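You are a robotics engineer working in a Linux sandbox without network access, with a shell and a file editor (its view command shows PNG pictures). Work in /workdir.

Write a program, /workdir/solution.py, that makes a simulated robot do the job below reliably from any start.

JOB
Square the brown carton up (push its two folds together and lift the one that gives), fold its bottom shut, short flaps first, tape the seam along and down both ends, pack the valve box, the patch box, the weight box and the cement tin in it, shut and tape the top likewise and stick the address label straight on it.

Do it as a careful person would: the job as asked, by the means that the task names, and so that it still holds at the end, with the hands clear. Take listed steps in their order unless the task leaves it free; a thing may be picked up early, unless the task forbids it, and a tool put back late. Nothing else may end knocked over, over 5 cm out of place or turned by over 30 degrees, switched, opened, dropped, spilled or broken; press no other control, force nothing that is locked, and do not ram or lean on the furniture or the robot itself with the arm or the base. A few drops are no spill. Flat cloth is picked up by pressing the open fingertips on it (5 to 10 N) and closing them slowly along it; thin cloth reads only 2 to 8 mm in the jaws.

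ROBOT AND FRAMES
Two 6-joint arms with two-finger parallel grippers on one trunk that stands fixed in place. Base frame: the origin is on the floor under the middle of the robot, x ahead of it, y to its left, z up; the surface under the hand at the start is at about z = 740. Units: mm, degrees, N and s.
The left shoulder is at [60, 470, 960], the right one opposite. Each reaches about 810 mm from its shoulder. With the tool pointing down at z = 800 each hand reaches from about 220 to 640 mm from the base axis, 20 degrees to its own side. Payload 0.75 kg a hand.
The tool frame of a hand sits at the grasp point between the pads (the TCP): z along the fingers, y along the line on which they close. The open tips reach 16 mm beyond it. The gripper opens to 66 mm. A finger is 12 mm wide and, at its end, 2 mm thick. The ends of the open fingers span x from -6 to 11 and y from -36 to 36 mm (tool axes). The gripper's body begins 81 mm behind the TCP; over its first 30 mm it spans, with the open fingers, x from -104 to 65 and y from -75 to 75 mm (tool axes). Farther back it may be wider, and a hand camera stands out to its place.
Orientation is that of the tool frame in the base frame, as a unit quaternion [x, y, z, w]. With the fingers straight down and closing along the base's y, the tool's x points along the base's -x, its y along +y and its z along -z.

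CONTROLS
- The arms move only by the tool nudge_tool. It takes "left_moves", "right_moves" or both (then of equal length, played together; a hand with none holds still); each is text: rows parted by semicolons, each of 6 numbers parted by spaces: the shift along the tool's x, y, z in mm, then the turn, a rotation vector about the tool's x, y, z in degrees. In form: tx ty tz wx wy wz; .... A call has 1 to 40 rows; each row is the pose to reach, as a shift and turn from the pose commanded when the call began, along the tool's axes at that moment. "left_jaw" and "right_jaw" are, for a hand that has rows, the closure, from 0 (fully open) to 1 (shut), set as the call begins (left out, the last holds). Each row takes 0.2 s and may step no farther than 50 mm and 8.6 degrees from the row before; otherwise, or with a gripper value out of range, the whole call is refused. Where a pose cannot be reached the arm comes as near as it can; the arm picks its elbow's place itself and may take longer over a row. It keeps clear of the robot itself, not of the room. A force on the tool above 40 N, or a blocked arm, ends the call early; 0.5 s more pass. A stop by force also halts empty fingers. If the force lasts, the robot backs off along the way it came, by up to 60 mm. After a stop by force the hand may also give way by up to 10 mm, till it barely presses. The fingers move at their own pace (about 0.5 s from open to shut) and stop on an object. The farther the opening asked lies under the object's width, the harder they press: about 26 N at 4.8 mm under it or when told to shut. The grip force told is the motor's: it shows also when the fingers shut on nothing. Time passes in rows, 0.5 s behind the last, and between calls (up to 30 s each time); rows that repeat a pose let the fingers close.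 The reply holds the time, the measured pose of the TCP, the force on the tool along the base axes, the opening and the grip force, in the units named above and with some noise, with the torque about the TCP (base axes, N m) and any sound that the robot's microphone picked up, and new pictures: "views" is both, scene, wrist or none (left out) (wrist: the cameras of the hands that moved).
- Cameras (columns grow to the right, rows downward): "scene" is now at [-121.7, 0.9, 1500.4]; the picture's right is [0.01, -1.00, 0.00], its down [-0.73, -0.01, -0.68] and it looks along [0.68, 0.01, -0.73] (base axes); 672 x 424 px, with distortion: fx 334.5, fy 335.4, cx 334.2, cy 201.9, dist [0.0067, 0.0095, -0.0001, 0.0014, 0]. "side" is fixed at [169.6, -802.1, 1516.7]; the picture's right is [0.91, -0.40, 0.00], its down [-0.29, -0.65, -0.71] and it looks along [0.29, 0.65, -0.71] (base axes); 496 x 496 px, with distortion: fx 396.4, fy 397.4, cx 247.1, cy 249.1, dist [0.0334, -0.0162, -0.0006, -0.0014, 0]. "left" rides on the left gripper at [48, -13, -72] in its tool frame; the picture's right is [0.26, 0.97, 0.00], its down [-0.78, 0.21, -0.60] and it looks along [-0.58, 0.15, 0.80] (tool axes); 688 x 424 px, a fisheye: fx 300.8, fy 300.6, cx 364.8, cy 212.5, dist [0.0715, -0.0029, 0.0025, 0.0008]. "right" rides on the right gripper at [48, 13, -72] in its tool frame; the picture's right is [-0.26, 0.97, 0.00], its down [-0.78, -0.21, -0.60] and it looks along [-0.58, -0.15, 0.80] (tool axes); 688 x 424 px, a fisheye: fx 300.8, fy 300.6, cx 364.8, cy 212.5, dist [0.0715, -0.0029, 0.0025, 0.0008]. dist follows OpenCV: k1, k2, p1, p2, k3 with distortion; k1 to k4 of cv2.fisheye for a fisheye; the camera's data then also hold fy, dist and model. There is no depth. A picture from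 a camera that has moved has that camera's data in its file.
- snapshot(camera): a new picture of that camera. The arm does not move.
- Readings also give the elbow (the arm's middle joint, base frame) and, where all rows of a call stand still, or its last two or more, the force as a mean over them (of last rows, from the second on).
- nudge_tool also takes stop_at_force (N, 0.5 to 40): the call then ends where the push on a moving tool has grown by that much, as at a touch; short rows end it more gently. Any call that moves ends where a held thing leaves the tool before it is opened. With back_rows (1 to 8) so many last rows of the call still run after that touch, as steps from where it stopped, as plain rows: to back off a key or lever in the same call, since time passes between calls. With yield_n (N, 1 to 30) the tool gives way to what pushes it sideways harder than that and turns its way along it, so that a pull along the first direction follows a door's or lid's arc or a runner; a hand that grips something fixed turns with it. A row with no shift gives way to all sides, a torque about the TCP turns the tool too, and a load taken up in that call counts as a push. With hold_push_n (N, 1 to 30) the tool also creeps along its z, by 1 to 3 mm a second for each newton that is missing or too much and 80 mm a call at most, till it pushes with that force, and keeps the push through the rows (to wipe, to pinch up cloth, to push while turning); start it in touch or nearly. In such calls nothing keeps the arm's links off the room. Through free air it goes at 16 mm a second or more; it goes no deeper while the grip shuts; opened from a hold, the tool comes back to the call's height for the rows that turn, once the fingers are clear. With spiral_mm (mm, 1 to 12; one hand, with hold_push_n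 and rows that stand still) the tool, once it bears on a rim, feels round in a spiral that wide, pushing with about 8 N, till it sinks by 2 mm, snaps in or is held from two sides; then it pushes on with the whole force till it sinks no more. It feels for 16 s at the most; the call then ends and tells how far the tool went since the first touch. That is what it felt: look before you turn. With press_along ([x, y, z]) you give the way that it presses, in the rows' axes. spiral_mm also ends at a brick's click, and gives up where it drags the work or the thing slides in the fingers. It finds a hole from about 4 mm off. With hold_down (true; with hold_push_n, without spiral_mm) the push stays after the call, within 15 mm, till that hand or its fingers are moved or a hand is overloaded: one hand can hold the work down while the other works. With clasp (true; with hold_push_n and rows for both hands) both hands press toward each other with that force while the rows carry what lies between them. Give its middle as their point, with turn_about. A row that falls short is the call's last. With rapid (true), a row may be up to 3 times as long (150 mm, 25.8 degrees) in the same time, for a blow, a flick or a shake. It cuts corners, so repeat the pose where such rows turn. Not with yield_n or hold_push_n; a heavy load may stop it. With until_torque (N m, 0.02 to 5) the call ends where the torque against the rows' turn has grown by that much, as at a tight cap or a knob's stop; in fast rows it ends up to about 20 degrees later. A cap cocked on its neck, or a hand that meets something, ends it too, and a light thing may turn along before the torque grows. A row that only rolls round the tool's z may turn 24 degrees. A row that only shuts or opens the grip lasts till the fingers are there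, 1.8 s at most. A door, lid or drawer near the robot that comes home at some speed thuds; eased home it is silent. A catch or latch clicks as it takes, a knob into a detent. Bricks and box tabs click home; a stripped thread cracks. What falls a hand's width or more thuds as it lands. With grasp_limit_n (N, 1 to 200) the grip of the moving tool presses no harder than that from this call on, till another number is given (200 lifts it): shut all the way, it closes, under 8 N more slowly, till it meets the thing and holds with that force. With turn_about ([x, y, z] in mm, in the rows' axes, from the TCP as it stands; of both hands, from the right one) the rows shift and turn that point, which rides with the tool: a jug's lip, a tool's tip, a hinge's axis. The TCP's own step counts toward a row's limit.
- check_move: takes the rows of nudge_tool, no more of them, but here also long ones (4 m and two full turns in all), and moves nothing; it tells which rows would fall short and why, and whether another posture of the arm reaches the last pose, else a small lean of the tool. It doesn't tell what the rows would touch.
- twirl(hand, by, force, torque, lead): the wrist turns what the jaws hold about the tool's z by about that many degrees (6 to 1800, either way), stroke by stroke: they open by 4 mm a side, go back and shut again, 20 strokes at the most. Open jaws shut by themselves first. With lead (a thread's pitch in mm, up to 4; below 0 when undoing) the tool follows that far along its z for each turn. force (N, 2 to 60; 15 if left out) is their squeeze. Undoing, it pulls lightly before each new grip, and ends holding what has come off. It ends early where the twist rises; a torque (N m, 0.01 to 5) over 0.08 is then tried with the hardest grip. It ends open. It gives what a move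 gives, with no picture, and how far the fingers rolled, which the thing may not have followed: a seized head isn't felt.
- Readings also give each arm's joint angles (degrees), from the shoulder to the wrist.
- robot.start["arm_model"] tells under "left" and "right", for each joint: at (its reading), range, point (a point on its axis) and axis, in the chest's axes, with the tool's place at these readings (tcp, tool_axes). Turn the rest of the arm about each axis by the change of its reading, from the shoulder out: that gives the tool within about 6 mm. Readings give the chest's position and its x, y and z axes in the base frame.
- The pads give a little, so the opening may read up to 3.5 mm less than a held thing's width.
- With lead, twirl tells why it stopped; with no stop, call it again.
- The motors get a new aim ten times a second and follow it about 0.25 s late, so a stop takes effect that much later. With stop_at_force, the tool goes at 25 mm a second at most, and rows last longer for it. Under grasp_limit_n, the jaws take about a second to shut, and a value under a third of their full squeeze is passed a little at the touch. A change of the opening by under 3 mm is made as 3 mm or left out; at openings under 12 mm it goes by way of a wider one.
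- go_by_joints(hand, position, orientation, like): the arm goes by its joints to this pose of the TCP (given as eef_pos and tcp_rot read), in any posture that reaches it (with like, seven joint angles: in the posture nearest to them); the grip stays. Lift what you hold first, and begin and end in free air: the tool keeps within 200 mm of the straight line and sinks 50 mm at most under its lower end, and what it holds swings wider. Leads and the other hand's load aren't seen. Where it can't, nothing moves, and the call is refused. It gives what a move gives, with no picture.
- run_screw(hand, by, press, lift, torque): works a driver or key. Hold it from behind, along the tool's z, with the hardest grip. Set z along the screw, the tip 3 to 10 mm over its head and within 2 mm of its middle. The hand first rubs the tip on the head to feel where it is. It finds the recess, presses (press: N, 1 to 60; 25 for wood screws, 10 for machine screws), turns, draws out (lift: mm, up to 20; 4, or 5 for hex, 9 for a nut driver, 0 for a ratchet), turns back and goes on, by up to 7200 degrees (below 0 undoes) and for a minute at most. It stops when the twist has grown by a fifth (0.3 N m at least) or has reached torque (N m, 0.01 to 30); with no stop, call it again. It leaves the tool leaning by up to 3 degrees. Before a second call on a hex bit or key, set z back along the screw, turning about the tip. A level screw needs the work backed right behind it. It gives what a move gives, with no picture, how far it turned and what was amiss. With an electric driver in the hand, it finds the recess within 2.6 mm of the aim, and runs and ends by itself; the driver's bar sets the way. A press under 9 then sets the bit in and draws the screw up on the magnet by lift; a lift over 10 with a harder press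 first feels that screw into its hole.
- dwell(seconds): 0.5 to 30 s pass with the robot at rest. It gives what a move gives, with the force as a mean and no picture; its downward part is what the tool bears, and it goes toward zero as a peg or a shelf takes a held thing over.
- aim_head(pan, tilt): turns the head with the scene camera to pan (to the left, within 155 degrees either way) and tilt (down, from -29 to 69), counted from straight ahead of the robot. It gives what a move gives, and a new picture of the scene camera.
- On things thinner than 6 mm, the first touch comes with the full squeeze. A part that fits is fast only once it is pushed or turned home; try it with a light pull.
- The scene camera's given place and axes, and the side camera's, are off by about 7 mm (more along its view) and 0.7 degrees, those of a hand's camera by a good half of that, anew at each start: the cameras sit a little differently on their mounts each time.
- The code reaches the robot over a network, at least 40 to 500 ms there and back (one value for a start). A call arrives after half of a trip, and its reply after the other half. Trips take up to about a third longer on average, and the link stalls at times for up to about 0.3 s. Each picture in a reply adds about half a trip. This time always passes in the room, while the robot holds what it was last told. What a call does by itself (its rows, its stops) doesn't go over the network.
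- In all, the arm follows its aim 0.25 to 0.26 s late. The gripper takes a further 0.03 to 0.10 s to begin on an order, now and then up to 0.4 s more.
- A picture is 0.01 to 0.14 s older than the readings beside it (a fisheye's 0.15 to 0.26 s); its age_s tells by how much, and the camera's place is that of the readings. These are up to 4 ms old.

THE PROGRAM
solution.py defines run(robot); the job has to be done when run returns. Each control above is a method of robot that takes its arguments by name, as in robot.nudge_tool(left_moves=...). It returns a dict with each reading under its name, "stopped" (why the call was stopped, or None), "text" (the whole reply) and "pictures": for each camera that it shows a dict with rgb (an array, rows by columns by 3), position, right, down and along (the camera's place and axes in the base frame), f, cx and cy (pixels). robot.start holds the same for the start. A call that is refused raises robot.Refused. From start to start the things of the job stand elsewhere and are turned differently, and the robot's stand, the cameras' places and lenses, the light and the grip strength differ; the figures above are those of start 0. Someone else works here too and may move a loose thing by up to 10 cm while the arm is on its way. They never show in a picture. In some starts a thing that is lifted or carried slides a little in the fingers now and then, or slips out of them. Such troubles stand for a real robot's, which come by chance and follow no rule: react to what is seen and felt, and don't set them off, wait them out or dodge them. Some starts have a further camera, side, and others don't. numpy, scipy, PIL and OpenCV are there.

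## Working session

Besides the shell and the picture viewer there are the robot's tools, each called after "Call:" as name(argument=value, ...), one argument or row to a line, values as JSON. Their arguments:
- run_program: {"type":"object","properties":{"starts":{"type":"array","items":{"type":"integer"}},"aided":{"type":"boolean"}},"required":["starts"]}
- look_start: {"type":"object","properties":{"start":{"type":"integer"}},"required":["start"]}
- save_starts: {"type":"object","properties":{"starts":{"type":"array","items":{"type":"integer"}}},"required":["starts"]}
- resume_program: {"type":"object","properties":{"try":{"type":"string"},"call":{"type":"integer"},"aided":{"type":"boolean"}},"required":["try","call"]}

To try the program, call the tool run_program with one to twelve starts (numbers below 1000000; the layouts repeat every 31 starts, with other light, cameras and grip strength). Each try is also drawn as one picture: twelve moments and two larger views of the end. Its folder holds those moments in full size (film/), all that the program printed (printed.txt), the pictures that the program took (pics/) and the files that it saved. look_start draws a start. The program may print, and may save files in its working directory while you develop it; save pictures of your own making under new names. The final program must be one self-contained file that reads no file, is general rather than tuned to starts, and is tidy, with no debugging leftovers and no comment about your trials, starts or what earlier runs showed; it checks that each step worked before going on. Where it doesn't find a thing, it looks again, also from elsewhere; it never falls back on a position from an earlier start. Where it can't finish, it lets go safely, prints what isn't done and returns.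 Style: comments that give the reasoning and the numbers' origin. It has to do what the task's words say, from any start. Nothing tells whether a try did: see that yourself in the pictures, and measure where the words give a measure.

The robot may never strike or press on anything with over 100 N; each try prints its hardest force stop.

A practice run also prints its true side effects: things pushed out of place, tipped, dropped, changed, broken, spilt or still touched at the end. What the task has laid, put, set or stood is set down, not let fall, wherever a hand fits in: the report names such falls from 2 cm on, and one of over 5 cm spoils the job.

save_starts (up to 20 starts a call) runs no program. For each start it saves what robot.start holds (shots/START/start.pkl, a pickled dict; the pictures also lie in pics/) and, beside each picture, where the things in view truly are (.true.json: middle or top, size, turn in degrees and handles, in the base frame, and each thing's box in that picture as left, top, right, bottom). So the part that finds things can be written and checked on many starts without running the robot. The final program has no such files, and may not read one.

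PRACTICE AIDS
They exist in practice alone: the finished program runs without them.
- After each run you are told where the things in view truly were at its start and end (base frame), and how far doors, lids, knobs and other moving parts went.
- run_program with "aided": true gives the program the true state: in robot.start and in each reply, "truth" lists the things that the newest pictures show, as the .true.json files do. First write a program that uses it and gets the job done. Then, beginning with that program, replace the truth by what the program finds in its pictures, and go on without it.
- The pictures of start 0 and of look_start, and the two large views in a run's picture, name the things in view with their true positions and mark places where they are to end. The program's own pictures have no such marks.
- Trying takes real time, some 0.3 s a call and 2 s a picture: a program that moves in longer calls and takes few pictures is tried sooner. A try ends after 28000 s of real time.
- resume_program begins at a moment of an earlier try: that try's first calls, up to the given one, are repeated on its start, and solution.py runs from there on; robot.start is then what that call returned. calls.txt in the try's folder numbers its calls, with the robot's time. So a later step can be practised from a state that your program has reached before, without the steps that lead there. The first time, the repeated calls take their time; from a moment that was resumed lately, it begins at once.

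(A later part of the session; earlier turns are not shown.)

```bash
cd /workdir && ls && wc -l src/*.py && cat src/a_geometry.py
```

```text
an1.py
an10.py
an11.py
an2.py
an3.py
an4.py
an5.py
an6.py
an7.py
an8.py
an9.py
base.py
build.py
calib.py
cam.py
cur
dev.py
devtail.py
dry.py
exp0.py
exp1.py
exp10.py
exp11.py
exp12.py
exp13.py
exp14.py
exp15.py
exp16.py
exp17.py
exp18.py
exp19.py
exp2.py
exp20.py
exp21.py
exp22.py
exp23.py
exp24.py
exp25.py
exp26.py
exp27.py
exp3.py
exp4.py
exp5.py
exp6.py
exp7.py
exp8.py
exp9.py
feas.py
kin.py
last.sh
lay.py
log.txt
lt.py
mk.py
mock.py
mont.py
pics
runs
s1.py
s2.py
shots
solution.py
src
start0
t0.py
t1.py
t2.py
t3.py
t4.py
t5.py
t6.py
t7.py
t8.py
t9.py
v
x1.py
xb.py
  219 src/a_geometry.py
  287 src/b_view.py
  264 src/c_robot.py
  120 src/d_things.py
  175 src/e_room.py
  105 src/f_moves.py
  377 src/g_job.py
 1547 total
import itertools
import math

import cv2
import numpy as np
from scipy import ndimage
from scipy.optimize import least_squares
from scipy.spatial.transform import Rotation

L, R = "left", "right"
X, Y, Z = np.eye(3)
TABLE = 740.0


class Trouble(Exception):
    """A step did not do what it should."""


# ---------------------------------------------------------------- geometry (mm, degrees, 4 x 4 poses)

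def vec(*a):
    return np.array(a, float)


def norm(v):
    return float(np.linalg.norm(v))


def unit(v):
    return np.asarray(v, float) / norm(v)


def sin(deg):
    return math.sin(math.radians(deg))


def cos(deg):
    return math.cos(math.radians(deg))


def wrap(a, period=360.0):
    return (a + period / 2) % period - period / 2


def rot(axis, deg):
    x, y, z = unit(axis)
    c, s = cos(deg), sin(deg)
    k = 1 - c
    return np.array([[c + x * x * k, x * y * k - z * s, x * z * k + y * s],
                     [x * y * k + z * s, c + y * y * k, y * z * k - x * s],
                     [x * z * k - y * s, y * z * k + x * s, c + z * z * k]])


def rotv(v):
    return rot(v, norm(v)) if norm(v) > 1e-9 else np.eye(3)


def logr(m):
    return np.degrees(Rotation.from_matrix(m).as_rotvec())


def pose(p=(0, 0, 0), r=None):
    t = np.eye(4)
    t[:3, 3] = p
    if r is not None:
        t[:3, :3] = r
    return t


def level(x, y, yaw, z=TABLE):
    return pose((x, y, z), rot(Z, yaw))


def yaw_of(t):
    return math.degrees(math.atan2(t[1, 0], t[0, 0]))


def inv(t):
    return pose(-t[:3, :3].T @ t[:3, 3], t[:3, :3].T)


def at(t, p):
    return np.asarray(p, float) @ t[:3, :3].T + t[:3, 3]


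def shifted(t, d):
    return pose(t[:3, 3] + d, t[:3, :3])


def backed(t, mm):
    """The tool drawn back along its own axis."""
    return shifted(t, -mm * t[:3, 2])


def axes(z, y=None, x=None):
    """The turn whose z is given and whose y (or x) lies as near to the given one as it can."""
    z = unit(z)
    y = np.cross(z, x) if y is None else y
    y = unit(y - z * np.dot(y, z))
    return np.column_stack([np.cross(y, z), y, z])


def lean(deg, way):
    """Straight down, leant by deg toward the level direction way."""
    return -Z * cos(deg) + unit(way) * sin(deg)


def blend(a, b, s):
    return pose(a[:3, 3] * (1 - s) + b[:3, 3] * s, a[:3, :3] @ rotv(s * logr(a[:3, :3].T @ b[:3, :3])))


def gap(a, b):
    turn = math.degrees(math.acos(min(1.0, max(-1.0, (np.sum(a[:3, :3] * b[:3, :3]) - 1) / 2))))
    return norm(a[:3, 3] - b[:3, 3]), turn


def between(a, b, mm=30, deg=6):
    """Poses after a up to b, in steps no longer than mm and deg."""
    d, r = gap(a, b)
    n = max(1, math.ceil(max(d / mm, r / deg) - 1e-6))
    return [blend(a, b, (k + 1) / n) for k in range(n)]


def chain(poses, mm=30, deg=6):
    return [poses[0]] + [t for a, b in zip(poses, poses[1:]) for t in between(a, b, mm, deg)]


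def grid(*ranges):
    return np.array(list(itertools.product(*ranges)), float)


def block(xs, ys, zs):
    return grid(xs, ys, zs)


def ring(x, y, radius, heights, n=16):
    return np.array([(x + radius * cos(360 * k / n), y + radius * sin(360 * k / n), z) for z in heights for k in range(n)])


# ---------------------------------------------------------------- the arm
# Link lengths and joint ranges are those of robot.start["arm_model"]; the third of its seven joints is fixed.

SHOULDER = {L: vec(60, 470, 960), R: vec(60, -470, 960)}
MIRROR = {L: -1.0, R: 1.0}
UPPER_ARM, FOREARM, WRIST = vec(59.55, 0, 300), 300.0, 199.7
Q_LO, Q_HI = vec(-175, -104, 2, -175, -105, -175), vec(175, 70, 178, 175, 126, 175)
# What each joint's reading lacks of its true angle; the calibration fills this in.
ZERO = {L: np.zeros(6), R: np.zeros(6)}


def links(hand, q):
    """Elbow, wrist and tool pose."""
    m = MIRROR[hand]
    r2 = rot(Z, m * q[0]) @ rot(Y, q[1])
    r3 = r2 @ rot(Y, q[2])
    elbow = SHOULDER[hand] + r2 @ UPPER_ARM
    wrist = elbow + r3[:, 2] * FOREARM
    r6 = r3 @ rot(Z, m * q[3]) @ rot(Y, q[4]) @ rot(Z, m * q[5])
    return elbow, wrist, pose(wrist + r6[:, 2] * WRIST, r6)


def fk(hand, q):
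    return links(hand, q)[2]


def slack_of_joints(hand, q):
    """Degrees left to the nearest end of a joint's range. A nearly straight elbow counts as an end too."""
    return min(np.min(q - Q_LO - ZERO[hand]), np.min(Q_HI + ZERO[hand] - q), q[2] - 18)


def postures(hand, t):
    """The sets of joint angles (elbow up, wrist bent either way) that put the tool at t."""
    m = MIRROR[hand]
    w = t[:3, 3] - WRIST * t[:3, 2] - SHOULDER[hand]
    upper = norm(UPPER_ARM)
    c = (w @ w - upper ** 2 - FOREARM ** 2) / (2 * upper * FOREARM)
    if abs(c) > 1:
        return []
    bend, knee = math.acos(c), math.atan2(UPPER_ARM[0], UPPER_ARM[2])
    q1 = math.degrees(math.atan2(w[1], w[0]))
    q2 = math.degrees(math.atan2(math.hypot(w[0], w[1]), w[2]) - knee
                      - math.atan2(FOREARM * math.sin(bend), upper + FOREARM * math.cos(bend)))
    q3 = math.degrees(bend + knee)
    r = (rot(Z, q1) @ rot(Y, q2 + q3)).T @ t[:3, :3]
    found = []
    for s in (1, -1):
        q5 = s * math.degrees(math.acos(min(1.0, max(-1.0, r[2, 2]))))
        q4 = math.degrees(math.atan2(s * r[1, 2], s * r[0, 2]))
        q6 = math.degrees(math.atan2(s * r[2, 1], -s * r[2, 0]))
        found.append(vec(m * q1, q2, q3, m * q4, q5, m * q6))
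    return [q for q in found if slack_of_joints(hand, q) > -4]


def ik(hand, t, near):
    return min(postures(hand, t), key=lambda q: np.abs(q - near)[3:].sum(), default=None)


def follow(hand, poses, q):
    """Joint angles along the poses from q on, or None where the arm would have to jump."""
    path = []
    for t in poses:
        before, q = q, ik(hand, t, q)
        if q is None or np.abs(q - before).max() > 45:
            return None
        path.append(q)
    return path


def ways(hand, poses):
    """(joint slack, first joint angles) for each posture that carries through all the poses."""
    poses = chain(poses, 50, 8)
    paths = filter(None, (follow(hand, poses, q) for q in postures(hand, poses[0])))
    # Within 10 degrees of a straight wrist, small turns of the tool swing the forearm's roll about.
    return [(min(min(slack_of_joints(hand, q), abs(q[4]) - 6) for q in path), path[0]) for path in paths]


def ease(hand, poses):
    """The joint slack of the best way through the poses; below 0, there is none."""
    return max((slack for slack, _ in ways(hand, poses)), default=-99.0)
```

```bash
cd /workdir && cat src/c_robot.py
```

```text
# ---------------------------------------------------------------- self-calibration
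# The wrists' readings are off by degrees and the cameras sit a little askew. Both stay so for the whole job,
# so they are found once: the rays to a feature that two pictures share have to meet.

# Hand poses for it (x, y off the middle, z, lean ahead, lean inward, roll), varied so that every joint turns.
# The bench lies to the right, so the middle is at y = -60.
SURVEY = ((330, 330, 960, 0.0, 0.0, -60), (450, 340, 930, 0.6, 0.1, 0), (460, 200, 1000, 0.5, 0.9, 60),
          (300, 170, 930, 0.1, 0.7, -50), (380, 150, 1010, 0.0, 0.3, 40), (500, 280, 980, 0.9, 0.4, -40),
          (300, 360, 900, 0.3, 0.7, 70), (400, 260, 900, -0.1, 0.0, 10))
# Unknowns, with the spreads that the robot's description gives: joints and camera mount of each arm, head camera.
ARM_SPREAD = [0.7] * 3 + [4.0] * 3 + [4.0] * 3 + [0.3] * 3
SPREAD = np.array(ARM_SPREAD + ARM_SPREAD + [6.0] * 3 + [0.6] * 3)
FIRST = {L: 0, R: 12, "scene": 24}


def survey_pose(hand, k):
    x, y, z, ahead, inward, roll = SURVEY[k]
    m = MIRROR[hand]
    return pose((x, -m * y - 60, z), axes(vec(ahead, m * inward, -1), Y) @ rot(Z, m * roll))


def true_camera(errors, name, given, q):
    e = errors[FIRST[name]:]
    if name == "scene":
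        return given @ pose(e[:3], rotv(e[3:6]))
    return fk(name, q + e[:6]) @ inv(fk(name, q)) @ given @ pose(e[6:9], rotv(e[9:12]))


def shared_features(views):
    """For features seen in two pictures: the pictures' numbers and the rays in the cameras' axes."""
    sift = cv2.SIFT_create(1500, contrastThreshold=0.02)
    found = []
    for view in views:
        points, words = sift.detectAndCompute(cv2.cvtColor(view.rgb, cv2.COLOR_RGB2GRAY), None)
        found.append((view.ray([p.pt for p in points]) @ view.pose[:3, :3], words))
    shared = []
    for i, j in itertools.combinations(range(len(views)), 2):
        pairs = [a for a, b in cv2.BFMatcher().knnMatch(found[i][1], found[j][1], k=2) if a.distance < 0.75 * b.distance]
        a, b = found[i][0][[p.queryIdx for p in pairs]], found[j][0][[p.trainIdx for p in pairs]]
        # A feature that stays put in the picture is on the hand itself.
        keep = (a[:, 2] > 0.3) & (b[:, 2] > 0.3) & (np.linalg.norm(a - b, axis=1) > 0.01)
        a, b = a[keep], b[keep]
        if len(a) >= 15:
            agree = cv2.findEssentialMat(a[:, :2] / a[:, 2:], b[:, :2] / b[:, 2:], np.eye(3), cv2.RANSAC, 0.999, 0.004)[1]
            keep = [] if agree is None else np.flatnonzero(agree.ravel())
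            if len(keep) >= 12:
                shared += [(i, j, a[k], b[k]) for k in keep[::1 + len(keep) // 80]]
    if len(shared) < 500:
        raise Trouble("too few features to calibrate by")
    return [np.array(column) for column in zip(*shared)]


def calibrate(shots):
    """shots: (camera, view as given, joint readings). Returns the errors and the median miss in pixels."""
    first, second, rays_a, rays_b = shared_features([view for _, view, _ in shots])

    def misses(errors):
        c = np.array([true_camera(errors, name, view.pose, q) for name, view, q in shots])
        a = np.einsum("nij,nj->ni", c[first, :3, :3], rays_a)
        b = np.einsum("nij,nj->ni", c[second, :3, :3], rays_b)
        base = c[second, :3, 3] - c[first, :3, 3]
        na, nb = np.cross(base, a), np.cross(base, b)
        return 300 * np.sum(na * b, 1) / np.sqrt(np.sum(na * na + nb * nb, 1))

    errors = np.zeros(len(SPREAD))
    # False matches count for less and less.
    for scale, bound in ((8.0, np.arcsinh), (4.0, np.tanh), (1.0, np.tanh)):
        errors = least_squares(lambda e: np.r_[scale * bound(misses(e) / scale), 0.7 * e / SPREAD], errors, max_nfev=20).x
    return errors, float(np.median(np.abs(misses(errors))))


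# ---------------------------------------------------------------- the robot

OPEN = 66.0
TIP = 16.0      # the fingertips reach this far beyond the TCP
# The hand cameras' nominal places; only used to aim them.
CAMERA = {hand: pose((48, 13 * m, -72), axes((-0.58, -0.15 * m, 0.80), vec(-0.78, -0.21 * m, -0.60))) for hand, m in MIRROR.items()}


def tips(point, along, mount):
    """The tool pose with its fingertips at point, its fingers along a direction and its wide mount toward another."""
    r = axes(along, x=-np.asarray(mount, float))
    return pose(np.asarray(point, float) - TIP * r[:, 2], r)


def eye_at(hand, eye, target, down):
    """The tool pose whose camera is at eye and looks at target."""
    return pose(eye, axes(np.subtract(target, eye), np.asarray(down, float))) @ inv(CAMERA[hand])


def softness(hand, q):
    """Per joint: how far it sags, and by how much friction holds it back (degrees, fitted to readings of free moves)."""
    elbow, wrist, tool = links(hand, q)
    shoulder, out = SHOULDER[hand], rot(Z, MIRROR[hand] * q[0])[:, 0]
    masses = (elbow + wrist) / 2 + wrist + 110 * tool[:3, 2]
    on_shoulder = ((shoulder + elbow) / 2 + masses - 3 * shoulder) @ out / 1000
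    on_elbow = (masses - 2 * elbow) @ out / 1000
    return vec(0, 1.55 * on_shoulder, 0.7 * on_elbow, 0, 0, 0), vec(0.2, 0.62 + 0.5 * abs(on_shoulder), 0.46, 0.3, 0.3, 0.3)


class Arm:
    """aim is the true pose that is wanted; told is what the controller got, with sag, friction and errors allowed for."""

    def __init__(self, hand):
        self.hand = hand
        self.side, self.bias = np.zeros(6), np.zeros(6)
        self.jaw, self.load = OPEN, None
        self.q = self.pose = self.read = self.aim = self.told = self.force = self.width = None

    def take(self, reply):
        h = self.hand
        self.read = pose(reply[h + "_eef_pos"], Rotation.from_quat(reply[h + "_tcp_rot"]).as_matrix())
        self.q = np.delete(np.array(reply[h + "_joint angles"], float), 2) + ZERO[h]
        self.pose = fk(h, self.q)
        self.force, self.width = np.array(reply[h + "_ft_force"], float), reply[h + "_grip_width"]

    def halt(self):
        self.aim, self.told, self.bias = self.pose.copy(), self.read.copy(), np.zeros(6)

    def aimed_joints(self):
        q = ik(self.hand, self.aim, self.q)
        return self.q if q is None else q

    def order(self, q, before):
        """The joint readings to ask for, so that the arm gets from before to q."""
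        self.side = np.clip(self.side + (q - before) / 0.15, -1, 1)
        self.bias = self.bias * np.exp(-np.abs(q - before).max() / 40)
        sag, friction = softness(self.hand, q)
        return q - ZERO[self.hand] - sag + self.side * friction + self.bias


class Bot:
    def __init__(self, robot):
        self.robot = robot
        self.arm = {hand: Arm(hand) for hand in (L, R)}
        self.errors = np.zeros(len(SPREAD))
        self.casts = {}
        self.reply = None
        self.take(robot.start)
        for arm in self.arm.values():
            arm.halt()

    def take(self, reply):
        self.reply = reply
        for arm in self.arm.values():
            if arm.hand + "_eef_pos" in reply:
                arm.take(reply)
            # After any stop the controller holds both arms where they are.
            if reply.get("stopped"):
                arm.halt()

    def call(self, control, **arguments):
        try:
            self.take(getattr(self.robot, control)(**arguments))
        except self.robot.Refused as refusal:
            raise Trouble(f"{control} was refused: {refusal}") from None
        if self.reply.get("stopped"):
            raise Trouble(f"a move was stopped: {self.reply['stopped']}")

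    def jump(self, hand, q):
        """Goes by the joints: the only way to bend the wrist the other way."""
        arm = self.arm[hand]
        order = arm.order(q, arm.q)
        told = fk(hand, order)
        self.call("go_by_joints", hand=hand, position=told[:3, 3].tolist(), like=np.insert(order, 2, 0).tolist(),
                  orientation=Rotation.from_matrix(told[:3, :3]).as_quat().tolist())
        arm.aim, arm.told = fk(hand, q), told

    def send(self, paths, jaws=None, rest=0, **options):
        """Plays the hands' poses together, one a row, and then rests for some rows. jaws: openings in mm."""
        count = max(map(len, paths.values())) + rest
        paths = {hand: (list(path) + [path[-1]] * count)[:count] for hand, path in paths.items()}
        orders = {}
        for hand, path in paths.items():
            arm = self.arm[hand]
            first = arm.aimed_joints()
            joints = follow(hand, path, first)
            if joints is None:
                raise Trouble(f"the {hand} arm can't reach {path[-1][:3, 3].round()}")
            orders[hand] = [arm.told] + [fk(hand, arm.order(q, before)) for before, q in zip([first] + joints, joints)]
        for hand, opening in (jaws or {}).items():
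            self.arm[hand].jaw = opening
            options[hand + "_jaw"] = float(np.clip(1 - opening / OPEN, 0, 1))
        rows = []
        for k in range(count):
            parts = max(len(between(order[k], order[k + 1], 49, 8.4)) for order in orders.values())
            rows += [(k, {hand: blend(order[k], order[k + 1], (i + 1) / parts) for hand, order in orders.items()}) for i in range(parts)]
        for begin in range(0, len(rows), 40):
            batch = rows[begin:begin + 40]
            for hand in paths:
                arm = self.arm[hand]
                steps = [inv(arm.told) @ row[hand] for _, row in batch]
                options[hand + "_moves"] = ";".join(" ".join(f"{v:.3f}" for v in (*t[:3, 3], *logr(t[:3, :3]))) for t in steps)
                arm.told, arm.aim = batch[-1][1][hand], paths[hand][batch[-1][0]]
            self.call("nudge_tool", **options)

    def move(self, goals, mm=30, deg=6, **options):
        """Straight lines to a pose, or through a list of them; the hands pass their corners together."""
        goals = {hand: [self.arm[hand].aim] + (goal if isinstance(goal, list) else [goal]) for hand, goal in goals.items()}
        paths = {hand: [] for hand in goals}
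        for k in range(1, max(map(len, goals.values()))):
            legs = {hand: (goal[min(k, len(goal)) - 1], goal[min(k, len(goal) - 1)]) for hand, goal in goals.items()}
            count = max(len(between(a, b, mm, deg)) for a, b in legs.values())
            for hand, (a, b) in legs.items():
                paths[hand] += [blend(a, b, (i + 1) / count) for i in range(count)]
        self.send(paths, **options)

    def shift(self, shifts, **options):
        self.move({hand: shifted(self.arm[hand].aim, d) for hand, d in shifts.items()}, **options)

    def settle(self, *hands):
        """Makes up for what friction has left. Only for hands in free air: in touch it would press."""
        for hand in hands:
            arm = self.arm[hand]
            miss = arm.aimed_joints() - arm.q
            off = np.abs(miss) > 0.12
            arm.bias = arm.bias + miss * (off & (miss * arm.side > 0))
            arm.side = np.where(off, np.sign(miss), arm.side)
        self.send({hand: [self.arm[hand].aim] for hand in hands}, rest=1)

    def grip(self, jaws, rows=4, **options):
        self.send({hand: [self.arm[hand].aim] * rows for hand in jaws}, jaws, **options)

    def raw_view(self, camera):
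        self.call("snapshot", camera=camera)
        return View(self.reply["pictures"][camera])

    def see(self, camera="scene"):
        view = self.raw_view(camera)
        view.pose = true_camera(self.errors, camera, view.pose, self.arm[camera].q - ZERO[camera] if camera in self.arm else None)
        view.tone = view.tone - self.casts[camera]
        return view

    def survey(self):
        for hand, arm in self.arm.items():
            # At the start the controller's aim is not where the hand has sagged to; a joint move sets it anew.
            self.jump(hand, arm.q)
        self.call("aim_head", pan=-8, tilt=52)
        shots = []
        for k in range(len(SURVEY)):
            self.send({hand: joint_line(hand, arm.aimed_joints(), ik(hand, survey_pose(hand, k), arm.q))
                       for hand, arm in self.arm.items()}, rest=2)
            shots += [(hand, self.raw_view(hand), arm.q) for hand, arm in self.arm.items()]
            if k == 1:
                shots.append(("scene", self.raw_view("scene"), None))
        self.errors, miss = calibrate(shots)
        if miss > 1.0:
            raise Trouble("the cameras' pictures don't agree")
        for hand, arm in self.arm.items():
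            zero, aimed = self.errors[FIRST[hand]:][:6], arm.aimed_joints()
            ZERO[hand], arm.q, arm.aim = zero, arm.q + zero, fk(hand, aimed + zero)
            arm.pose = fk(hand, arm.q)
        for name, view, q in shots:
            view.pose = true_camera(self.errors, name, view.pose, q)
        self.casts = {camera: colour_cast([view for name, view, _ in shots if name == camera]) for camera in FIRST}


def joint_line(hand, a, b):
    """The tool's poses while the joints go evenly from a to b, a row apart."""
    fine = [fk(hand, a + (b - a) * k / 12) for k in range(13)]
    count = max(1, math.ceil(12 * max(max(d / 42, r / 7.5) for d, r in map(gap, fine, fine[1:]))), math.ceil(np.abs(b - a).max() / 12))
    return [fk(hand, a + (b - a) * (k + 1) / count) for k in range(count)]
```

```bash
cd /workdir && cat src/g_job.py
```

```text
# ---------------------------------------------------------------- the job

FIXED = ("stand", "back", "spares", "feeder", "gun")


def tries(count, attempt, recover):
    """Repeats a step that has run into trouble."""
    for left in range(count, 0, -1):
        try:
            return attempt()
        except Trouble as trouble:
            print("again:", trouble)  # dev
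            if left == 1:
                raise
            recover()


def on_bench(point):
    return 200 < point[0] < 670 and -420 < point[1] < 700


class Job:
    def __init__(self, robot):
        self.bot = Mover(robot)
        self.goods, self.packed = {}, []
        self.gun = self.label = self.flat = self.top = None
        self.squaring_spot = self.taping_spot = self.packing_spot = self.sweep = None

    @property
    def room(self):
        return self.bot.room

    def steps(self):
        return [("look round", self.look_round), ("make room", self.make_room), ("slide", self.slide_flat),
                ("square", self.square_up), ("stand", self.stand_up)]

    # ------------------------------------------------------------ looking

    def note_good(self, name, frame):
        self.goods[name] = frame
        self.room.solids[name] = [good_solid(name, frame)]
        t = Spy.T.get(name)  # dev
        log(name, frame[:2, 3], round(yaw_of(frame)), t and ("err", frame[:2, 3] - t["centre"][:2], round(wrap(yaw_of(frame) - t["yaw"], 180)), t["tilt"]))  # dev

    def note_gun(self, frame):
        self.gun = frame
        self.room.solids["gun"] = gun_solids(frame)

    def see_flat(self, view, guess, reach, turn):
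        x, support = locate(view, flat_model, [guess], reach, turn, (8, 8, 3))
        log("flat", x, "%.2f" % support, carton_words())  # dev
        if support < 0.4:
            raise Trouble("the flat carton isn't seen")
        self.flat = level(*x)
        self.room.solids["carton"] = [Solid(self.flat, (-FLAT_HALF, -FLAT_LONG, 0), (FLAT_HALF, 0, 14))]

    def look_round(self):
        bot = self.bot
        bot.survey()
        log(bot.errors)  # dev
        bot.clear_off(L, R)
        view = bot.see()
        self.see_flat(view, (450, -20, 0), (140, 180), 36)
        for name in GOODS:
            found = find_good(view, name, on_bench)
            if not found:
                raise Trouble(f"the {name} isn't seen")
            self.note_good(name, found[0][1])
        gun = find_gun(view)
        self.label = find_label(view, FEEDER_TOP, LABEL_WHITE, 0, lambda p: p[0] > 400 and on_bench(p))
        if gun is None or self.label is None:
            raise Trouble("the tape gun or the label isn't seen")
        self.note_gun(gun)
        self.room.solids["feeder"] = feeder_solids(self.label)
        self.room.map_bench(view, [at(frame, corners_of(name)) for name, frame in self.goods.items()]
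                            + [at(self.label, block((-58, 90), (-62, 62), (-75, 0))),
                               at(gun, np.vstack([ring(-105, 59, 56, (-29, 29)), HANDLE, block((-180, 12), (-12, 32), (-29, 26))]))])

    # ------------------------------------------------------------ planning

    def margin(self, paths, names=FIXED):
        """How well the hands can follow their poses: mm of room, or twice the degrees of joint slack if that is less."""
        return min(min(self.room.clearance(hand_balls(hand, chain(path, 40, 20)), only=names), 2 * ease(hand, path))
                   for hand, path in paths.items())

    def squaring_margin(self, flat, names=FIXED):
        margin = self.room.clearance(flat_balls(flat), only=names)
        margin = margin if margin < 0 else min(margin, self.margin(squaring_paths(flat), names))
        lying = lying_frame((*lying_spot(flat)[:2, 3], yaw_of(flat), 0))
        return margin if margin < 0 else min(margin, self.margin({R: standing_path(lying, self.taping_spot)}, names))

    def next_drag(self, flat, names=FIXED):
        """(point, shift, frames) of the drag that brings the flat carton nearest to its spot and touches least."""
        goal, options = flat_balls(self.squaring_spot)[:, :3], []
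        for spot in grid((0, -90, 90), (-40, -110, -185, -240, -330), [0]):
            point = at(flat, spot)
            way = at(self.squaring_spot, spot) - point
            for aside_by in (0, 20, -20) if point[0] > self.room.front + 20 else ():
                shift = way * min(1, 70 / (norm(way) + 1)) + aside_by * Y
                frames = dragged(flat, point, shift)
                balls = [flat_balls(frame) for frame in frames[1:]]
                if norm(shift) > 8:
                    squeeze = max(0, 10 - self.room.clearance(np.vstack(balls), only=names))
                    options.append((np.linalg.norm(balls[-1][:, :3] - goal, axis=1).mean() + 2 * squeeze, point, shift, frames))
        for _, point, shift, frames in sorted(options, key=lambda o: o[0]):
            if self.margin({R: [on_flat(point, 60), on_flat(point, 0), on_flat(point + shift, 0)]}) > 6:
                return point, shift, frames
        raise Trouble("the flat carton is out of reach")

    def plan(self):
        """Chooses where the carton is squared up, and notes all the room that the work will take."""
        front = self.room.front
        self.taping_spot = level(max(375, front + 105), -190, 35, TABLE + ON_FLAPS)
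        self.packing_spot = level(max(340, front + 80), -70, 20, TABLE + ON_BOTTOM)
        spots = grid(np.arange(max(365, front + 70), 450, 15), np.arange(-96, 110, 12), (0, 10, -10))
        best = 0
        for spot in sorted(spots, key=lambda s: norm((s - (385, -60, 5)) * (1, 0.6, 3))):
            margin = self.squaring_margin(level(*spot))
            if margin > best:
                best, self.squaring_spot = margin, level(*spot)
            if best > 14:
                break
        if best < 4:
            raise Trouble("no room to square the carton up")
        frames = [self.flat]
        for _ in range(6):
            if gap(frames[-1], self.squaring_spot)[0] > 10 or gap(frames[-1], self.squaring_spot)[1] > 3:
                frames += self.next_drag(frames[-1])[2]
        balls = [flat_balls(frame) for frame in frames]
        balls += [hand_balls(hand, chain(path, 20, 10)) for hand, path in squaring_paths(self.squaring_spot).items()]
        balls += [carton_balls(blend(self.taping_spot, shifted(self.packing_spot, 84 * Z), s), ON_FLAPS, 0) for s in (0, 0.5, 1)]
        balls = np.vstack(balls)
        self.sweep = balls[balls[:, 2] - balls[:, 3] < TABLE + 70]
        log("plan", self.squaring_spot[:2, 3], round(yaw_of(self.squaring_spot)), "margin %.0f" % best, "front", front, self.room.left, np.array(gap(frames[-1], self.squaring_spot)), "touch %.0f" % self.room.clearance(np.vstack([flat_balls(f) for f in frames]), only=FIXED), len(frames))  # dev

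    # ------------------------------------------------------------ the goods

    def in_the_way(self, name):
        return good_solid(name, self.goods[name]).clearance(self.sweep) < 12

    def holds(self, name, frame):
        """The grasps that there are room and reach for, if the good stands at frame: (room, slant, grasp, wrist's bend)."""
        found = []
        for slant, grasp in grasps(name):
            tool = frame @ grasp
            room = self.room.clearance(hand_balls(L, [backed(tool, d) for d in (0, 20, 50, 100)]), skip=(name, "carton"))
            if room > 0:
                found += [(min(room, 10) + min(slack, 15) / 3, slant, grasp, np.sign(q[4]))
                          for slack, q in ways(L, [backed(tool, 100), tool, shifted(tool, 80 * Z)]) if slack > 2]
        return sorted(found, key=lambda f: -f[0])

    def parking(self, name):
        """A grasp and the nearest place out of the way where the good can be taken again, or None."""
        here, room = self.goods[name], self.room
        holds = self.holds(name, here)
        yaws = (yaw_of(here),) if name == TIN else (-40, 0, 45, 90, 140, 180, -135, -90)
        spots = grid(np.arange(room.front + 35, 620, 15), np.arange(60, room.left - 30, 15), yaws)
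        others = [other for other in self.goods if other != name]
        for spot in sorted(spots, key=lambda s: norm(s[:2] - here[:2, 3]) + 0.3 * abs(wrap(s[2] - yaw_of(here)))) if holds else ():
            there = level(*spot)
            balls = placed(there, good_balls(name))
            if (balls[:, 0].min() < room.front + 12 or balls[:, 1].max() > room.left - 15 or room.clearance(balls, only=FIXED) < 14
                    or room.clearance(balls, only=others) < 28 or good_solid(name, there).clearance(self.sweep) < 22):
                continue
            again = [hold for hold in self.holds(name, there) if hold[0] > 9]
            if {12, 24} <= {hold[1] for hold in again}:
                for _, _, grasp, bend in holds:
                    if any(np.allclose(grasp, hold[2]) and bend == hold[3] for hold in again):
                        return grasp, bend, there
        return None

    def take(self, name, choose):
        """Grasps a good. choose() gives (grasp, wrist's bend, where it is to go) for the good's present place.

        The hand's camera looks last, as the good may have been moved while the arm was on its way."""
        bot, arm = self.bot, self.bot.arm[L]
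        for _ in range(4):
            choice = choose()
            if choice is None:
                raise Trouble(f"no way to take the {name}")
            grasp, bend, goal = choice
            before = self.goods[name]
            tool = before @ grasp
            bot.travel(L, [backed(tool, 100), tool, shifted(tool, 80 * Z)], bend)
            bot.grip({L: OPEN}, 2)
            found = find_good(bot.see(L), name, lambda p: norm(p[:2] - before[:2, 3]) < 130)
            if not found or found[0][0] > 4:
                self.find_again(name)
                continue
            turn = 0 if name == TIN else wrap(yaw_of(found[0][1]) - yaw_of(before), 180)
            self.note_good(name, level(*found[0][1][:2, 3], yaw_of(before) + turn))
            if norm(self.goods[name][:3, 3] - before[:3, 3]) < 15 and abs(turn) < 12:
                break
        else:
            raise Trouble(f"the {name} isn't seen clearly")
        tool = self.goods[name] @ grasp
        bot.move({L: backed(tool, 40)})
        bot.settle(L)
        bot.move({L: tool}, mm=12)
        bot.settle(L)
        rep("at good", [L])  # dev
        bot.grip({L: 0}, 7, grasp_limit_n=15)
        rep("gripped", [L])  # dev
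        if not -6 < arm.width - GOODS[name][1] < 4:
            raise Trouble(f"the {name} isn't in the jaws")
        arm.load = placed(inv(grasp), good_balls(name))
        del self.room.solids[name]
        return grasp, bend, goal

    def find_again(self, name):
        self.bot.clear_off(L)
        found = find_good(self.bot.see(), name, on_bench)
        if not found:
            raise Trouble(f"the {name} isn't seen")
        self.note_good(name, found[0][1])

    def park(self, name):
        bot, arm = self.bot, self.bot.arm[L]
        grasp, bend, there = self.take(name, lambda: self.parking(name))
        tool = there @ grasp
        bot.shift({L: 80 * Z}, mm=16)
        bot.travel(L, [shifted(tool, 80 * Z), tool], bend)
        bot.move({L: shifted(tool, 15 * Z)}, mm=16)
        bot.settle(L)
        bot.move({L: shifted(tool, -3 * Z)}, mm=6)
        rep("put", [L])  # dev
        bot.grip({L: OPEN})
        arm.load = None
        bot.move({L: backed(tool, 100)}, mm=20)
        self.note_good(name, there)

    def make_room(self):
        self.plan()
        for _ in range(8):
            waiting = sorted(filter(self.in_the_way, self.goods), key=lambda name: -self.goods[name][1, 3])
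            if not waiting:
                return
            # A good that is hemmed in is freed by moving its nearest neighbour.
            near = sorted(self.goods, key=lambda name: norm(self.goods[name][:3, 3] - self.goods[waiting[0]][:3, 3]))
            name = next((name for name in waiting + near if self.parking(name)), None)
            if name is None:
                break
            self.park(name)
        raise Trouble("the goods can't be moved out of the way")

    # ------------------------------------------------------------ squaring up

    def slide_flat(self):
        """Presses on the flat carton and drags it to the chosen spot: the pads hold it better than the bench does."""
        bot, around = self.bot, FIXED + tuple(GOODS)
        bot.clear_off(L)
        for drags in range(12):
            bot.clear_off(R)
            self.see_flat(bot.see(), (*self.flat[:2, 3], yaw_of(self.flat)), (110, 110), 24)
            far, turn = gap(self.flat, self.squaring_spot)
            log("margin", self.squaring_margin(self.flat, around), far, turn)  # dev
            if far < 25 + 5 * drags and turn < 6 + drags and self.squaring_margin(self.flat, around) > 8 - drags:
                return
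            point, shift, frames = self.next_drag(self.flat, around)
            # 7 mm of give in the arm presses with about 15 N, and then the hand trails by 5 mm.
            path = [on_flat(point, 60), on_flat(point, -7), on_flat(point + shift + 4 * unit(shift), -7)]
            bot.travel(R, path)
            bot.move({R: path[1:]}, mm=12, jaws={R: 0}, rest=1)
            bot.shift({R: 70 * Z}, mm=20)
            self.flat = frames[-1]
        raise Trouble("the flat carton won't slide")

    def pry_open(self):
        """Pushes the folds together and carries the right one up, till the walls stand. Returns the flat carton's frame."""
        bot, left, right = self.bot, self.bot.arm[L], self.bot.arm[R]
        paths = squaring_paths(self.flat)
        for hand in (L, R):
            bot.travel(hand, paths[hand])
        bot.move({hand: shifted(paths[hand][1], 18 * Z) for hand in (L, R)}, jaws={L: OPEN, R: OPEN})
        bot.settle(L, R)
        # Both hands feel for the bench. The left stays pressed on it, as a stop. The right fold is 4 mm above it.
        bot.move({hand: shifted(paths[hand][1], -10 * Z) for hand in (L, R)}, mm=5)
        rep("touch")  # dev
        height = right.pose[2, 3] + 4
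        bot.move({R: pose((*right.aim[:2, 3], height), right.aim[:3, :3])})
        bot.settle(R)
        # With less than about 24 N the carton tips up without opening.
        push = self.flat[:3, 1]
        for _ in range(16):
            bot.shift({R: 5 * push + np.clip(height - right.pose[2, 3], -2, 2) * Z}, mm=3)
            lag = (right.aim - right.pose)[:3, 3] @ push
            if lag > 19 or right.force @ push < -28:
                break
        else:
            raise Trouble("the flat carton gives no hold")
        log("push", "lag %.1f" % lag, "z %.1f" % (right.pose[2, 3] - height), right.force, left.force)  # dev
        bot.shift({R: 45 * Z + 3 * push}, mm=5)
        kt("lifted"); rep("", [R])  # dev
        flat = self.flat @ pose((0, at(inv(self.flat) @ left.pose, TIP * Z)[1], 0))
        bot.move({R: [raising(flat, angle) for angle in (22, 30, 40, 48)]}, mm=6, deg=3)
        kt("48"); rep("", [R])  # dev
        # The left hand leans back, out of the rising wall's way.
        bot.move({L: at_left_fold(flat, -3, 2, 50), R: raising(flat, 56)}, mm=5, deg=3)
        bot.send({R: [raising(flat, angle) for angle in range(58, 87, 2)]})
        kt("86"); rep("", [R])  # dev
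        bot.move({L: [shifted(left.aim, 40 * Z), shearing(flat @ pose(-120 * Y), 90)[L]]}, mm=10, deg=3)
        return flat

    def bend(self, base, start, end):
        """Bends the walls from the angle start to end, and holds them while the creases set."""
        bot, home, back = self.bot, lying_spot(self.flat), end < 90
        path = [shearing(blend(base, home, s), start + s * (end - start), 0, back) for s in np.linspace(0, 1, 20)]
        bot.move({hand: [step[hand] for step in path] for hand in (L, R)}, mm=10)
        kt("bent %d" % end); rep()  # dev
        bot.call("dwell", seconds=15)
        path = [shearing(home, angle, out, back) for angle, out in ((end, 0), ((end + 90) / 2, 3), (90, 10), (90, 40))]
        bot.move({hand: [step[hand] for step in path] + [shifted(path[-1][hand], 50 * Z)] for hand in (L, R)}, mm=10)

    def see_lying(self, skews):
        """Returns the frame under the lying carton, and by how much its walls lean."""
        self.bot.clear_off(L, R)
        home = lying_spot(self.flat)
        guesses = [(*at(home, (0, HALF_SHORT * sin(skew), 0))[:2], yaw_of(home), skew) for skew in skews]
        x, support = locate(self.bot.see(), lying_model, guesses, (36, 60), 9, (8, 8, 3, 8))
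        log("lying", x, "%.2f" % support, carton_words())  # dev
        if support < 0.4:
            raise Trouble("the opened carton isn't seen")
        self.top = lying_frame(x)
        wide = 125 + abs(HALF_SHORT * sin(x[3]))
        self.room.solids["carton"] = [Solid(level(*x[:3]), (-140, -wide, 0), (140, wide, 180))]
        return level(*x[:3]) @ pose(-HALF_SHORT * sin(x[3]) * Y), x[3]

    def square_up(self):
        """The creases keep about 0.7 of a bend that is held, more or less by the card; so bend, look and bend again."""
        bot, end = self.bot, 126
        self.flat = self.pry_open()
        self.room.solids["carton"] = [Solid(lying_spot(self.flat), (-150, -150, 0), (150, 150, 180))]
        self.bend(self.flat @ pose(-120 * Y), 90, end)
        for _ in range(5):
            base, skew = self.see_lying((-30, -15, 0, 15))
            if abs(skew) < 4:
                return
            end = min(150, end - 0.8 * skew) if skew < 0 else 55
            path = [shearing(base, 90 + skew, out, skew > 0) for out in (40, 0)]
            for hand in (L, R):
                bot.travel(hand, [shifted(path[0][hand], 50 * Z), path[0][hand], shearing(lying_spot(self.flat), end, 0, skew > 0)[hand]])
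            bot.move({hand: [step[hand] for step in path] for hand in (L, R)}, mm=15)
            self.bend(base, 90 + skew, end)
        raise Trouble("the carton won't stay square")

    def stand_up(self):
        bot = self.bot
        path = standing_path(self.top, self.taping_spot)
        bot.grip({R: 44}, 1)
        bot.travel(R, path)
        bot.settle(R)
        bot.move({R: path[1]}, mm=15)
        bot.grip({R: 0})
        rep("pinched", [R])  # dev
        bot.move({R: path[2:]}, mm=12, deg=4, rest=2)
        kt("up"); rep("", [R])  # dev
        bot.grip({R: 30})
        bot.move({R: backed(path[-1], 60)}, mm=15)
        self.note_standing(self.taping_spot, FLAP)
        bot.clear_off(R)
        self.see_standing((0, 0, 0, 0), (40, 40), 12)

    def note_standing(self, top, above):
        self.top = top
        self.room.solids["carton"] = [Solid(top, (-95, -130, TABLE - top[2, 3]), (95, 130, above))]

    def see_standing(self, flaps, reach=(18, 18), turn=6):
        """Finds the standing carton again. Returns the angles of its upper flaps."""
        guess = (*self.top[:2, 3], yaw_of(self.top), 0, *flaps)
        x, support = locate(self.bot.see(), standing_model(self.top[2, 3] - TABLE), [guess], reach, turn, (8, 8, 3, 3, 8, 8, 8, 8))
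        log("standing", x, "%.2f" % support, carton_words())  # dev
        if support < 0.35:
            raise Trouble("the carton isn't seen standing")
        self.note_standing(level(*x[:3], self.top[2, 3]), FLAP * cos(np.abs(x[4:]).min()))
        return x[4:]
```

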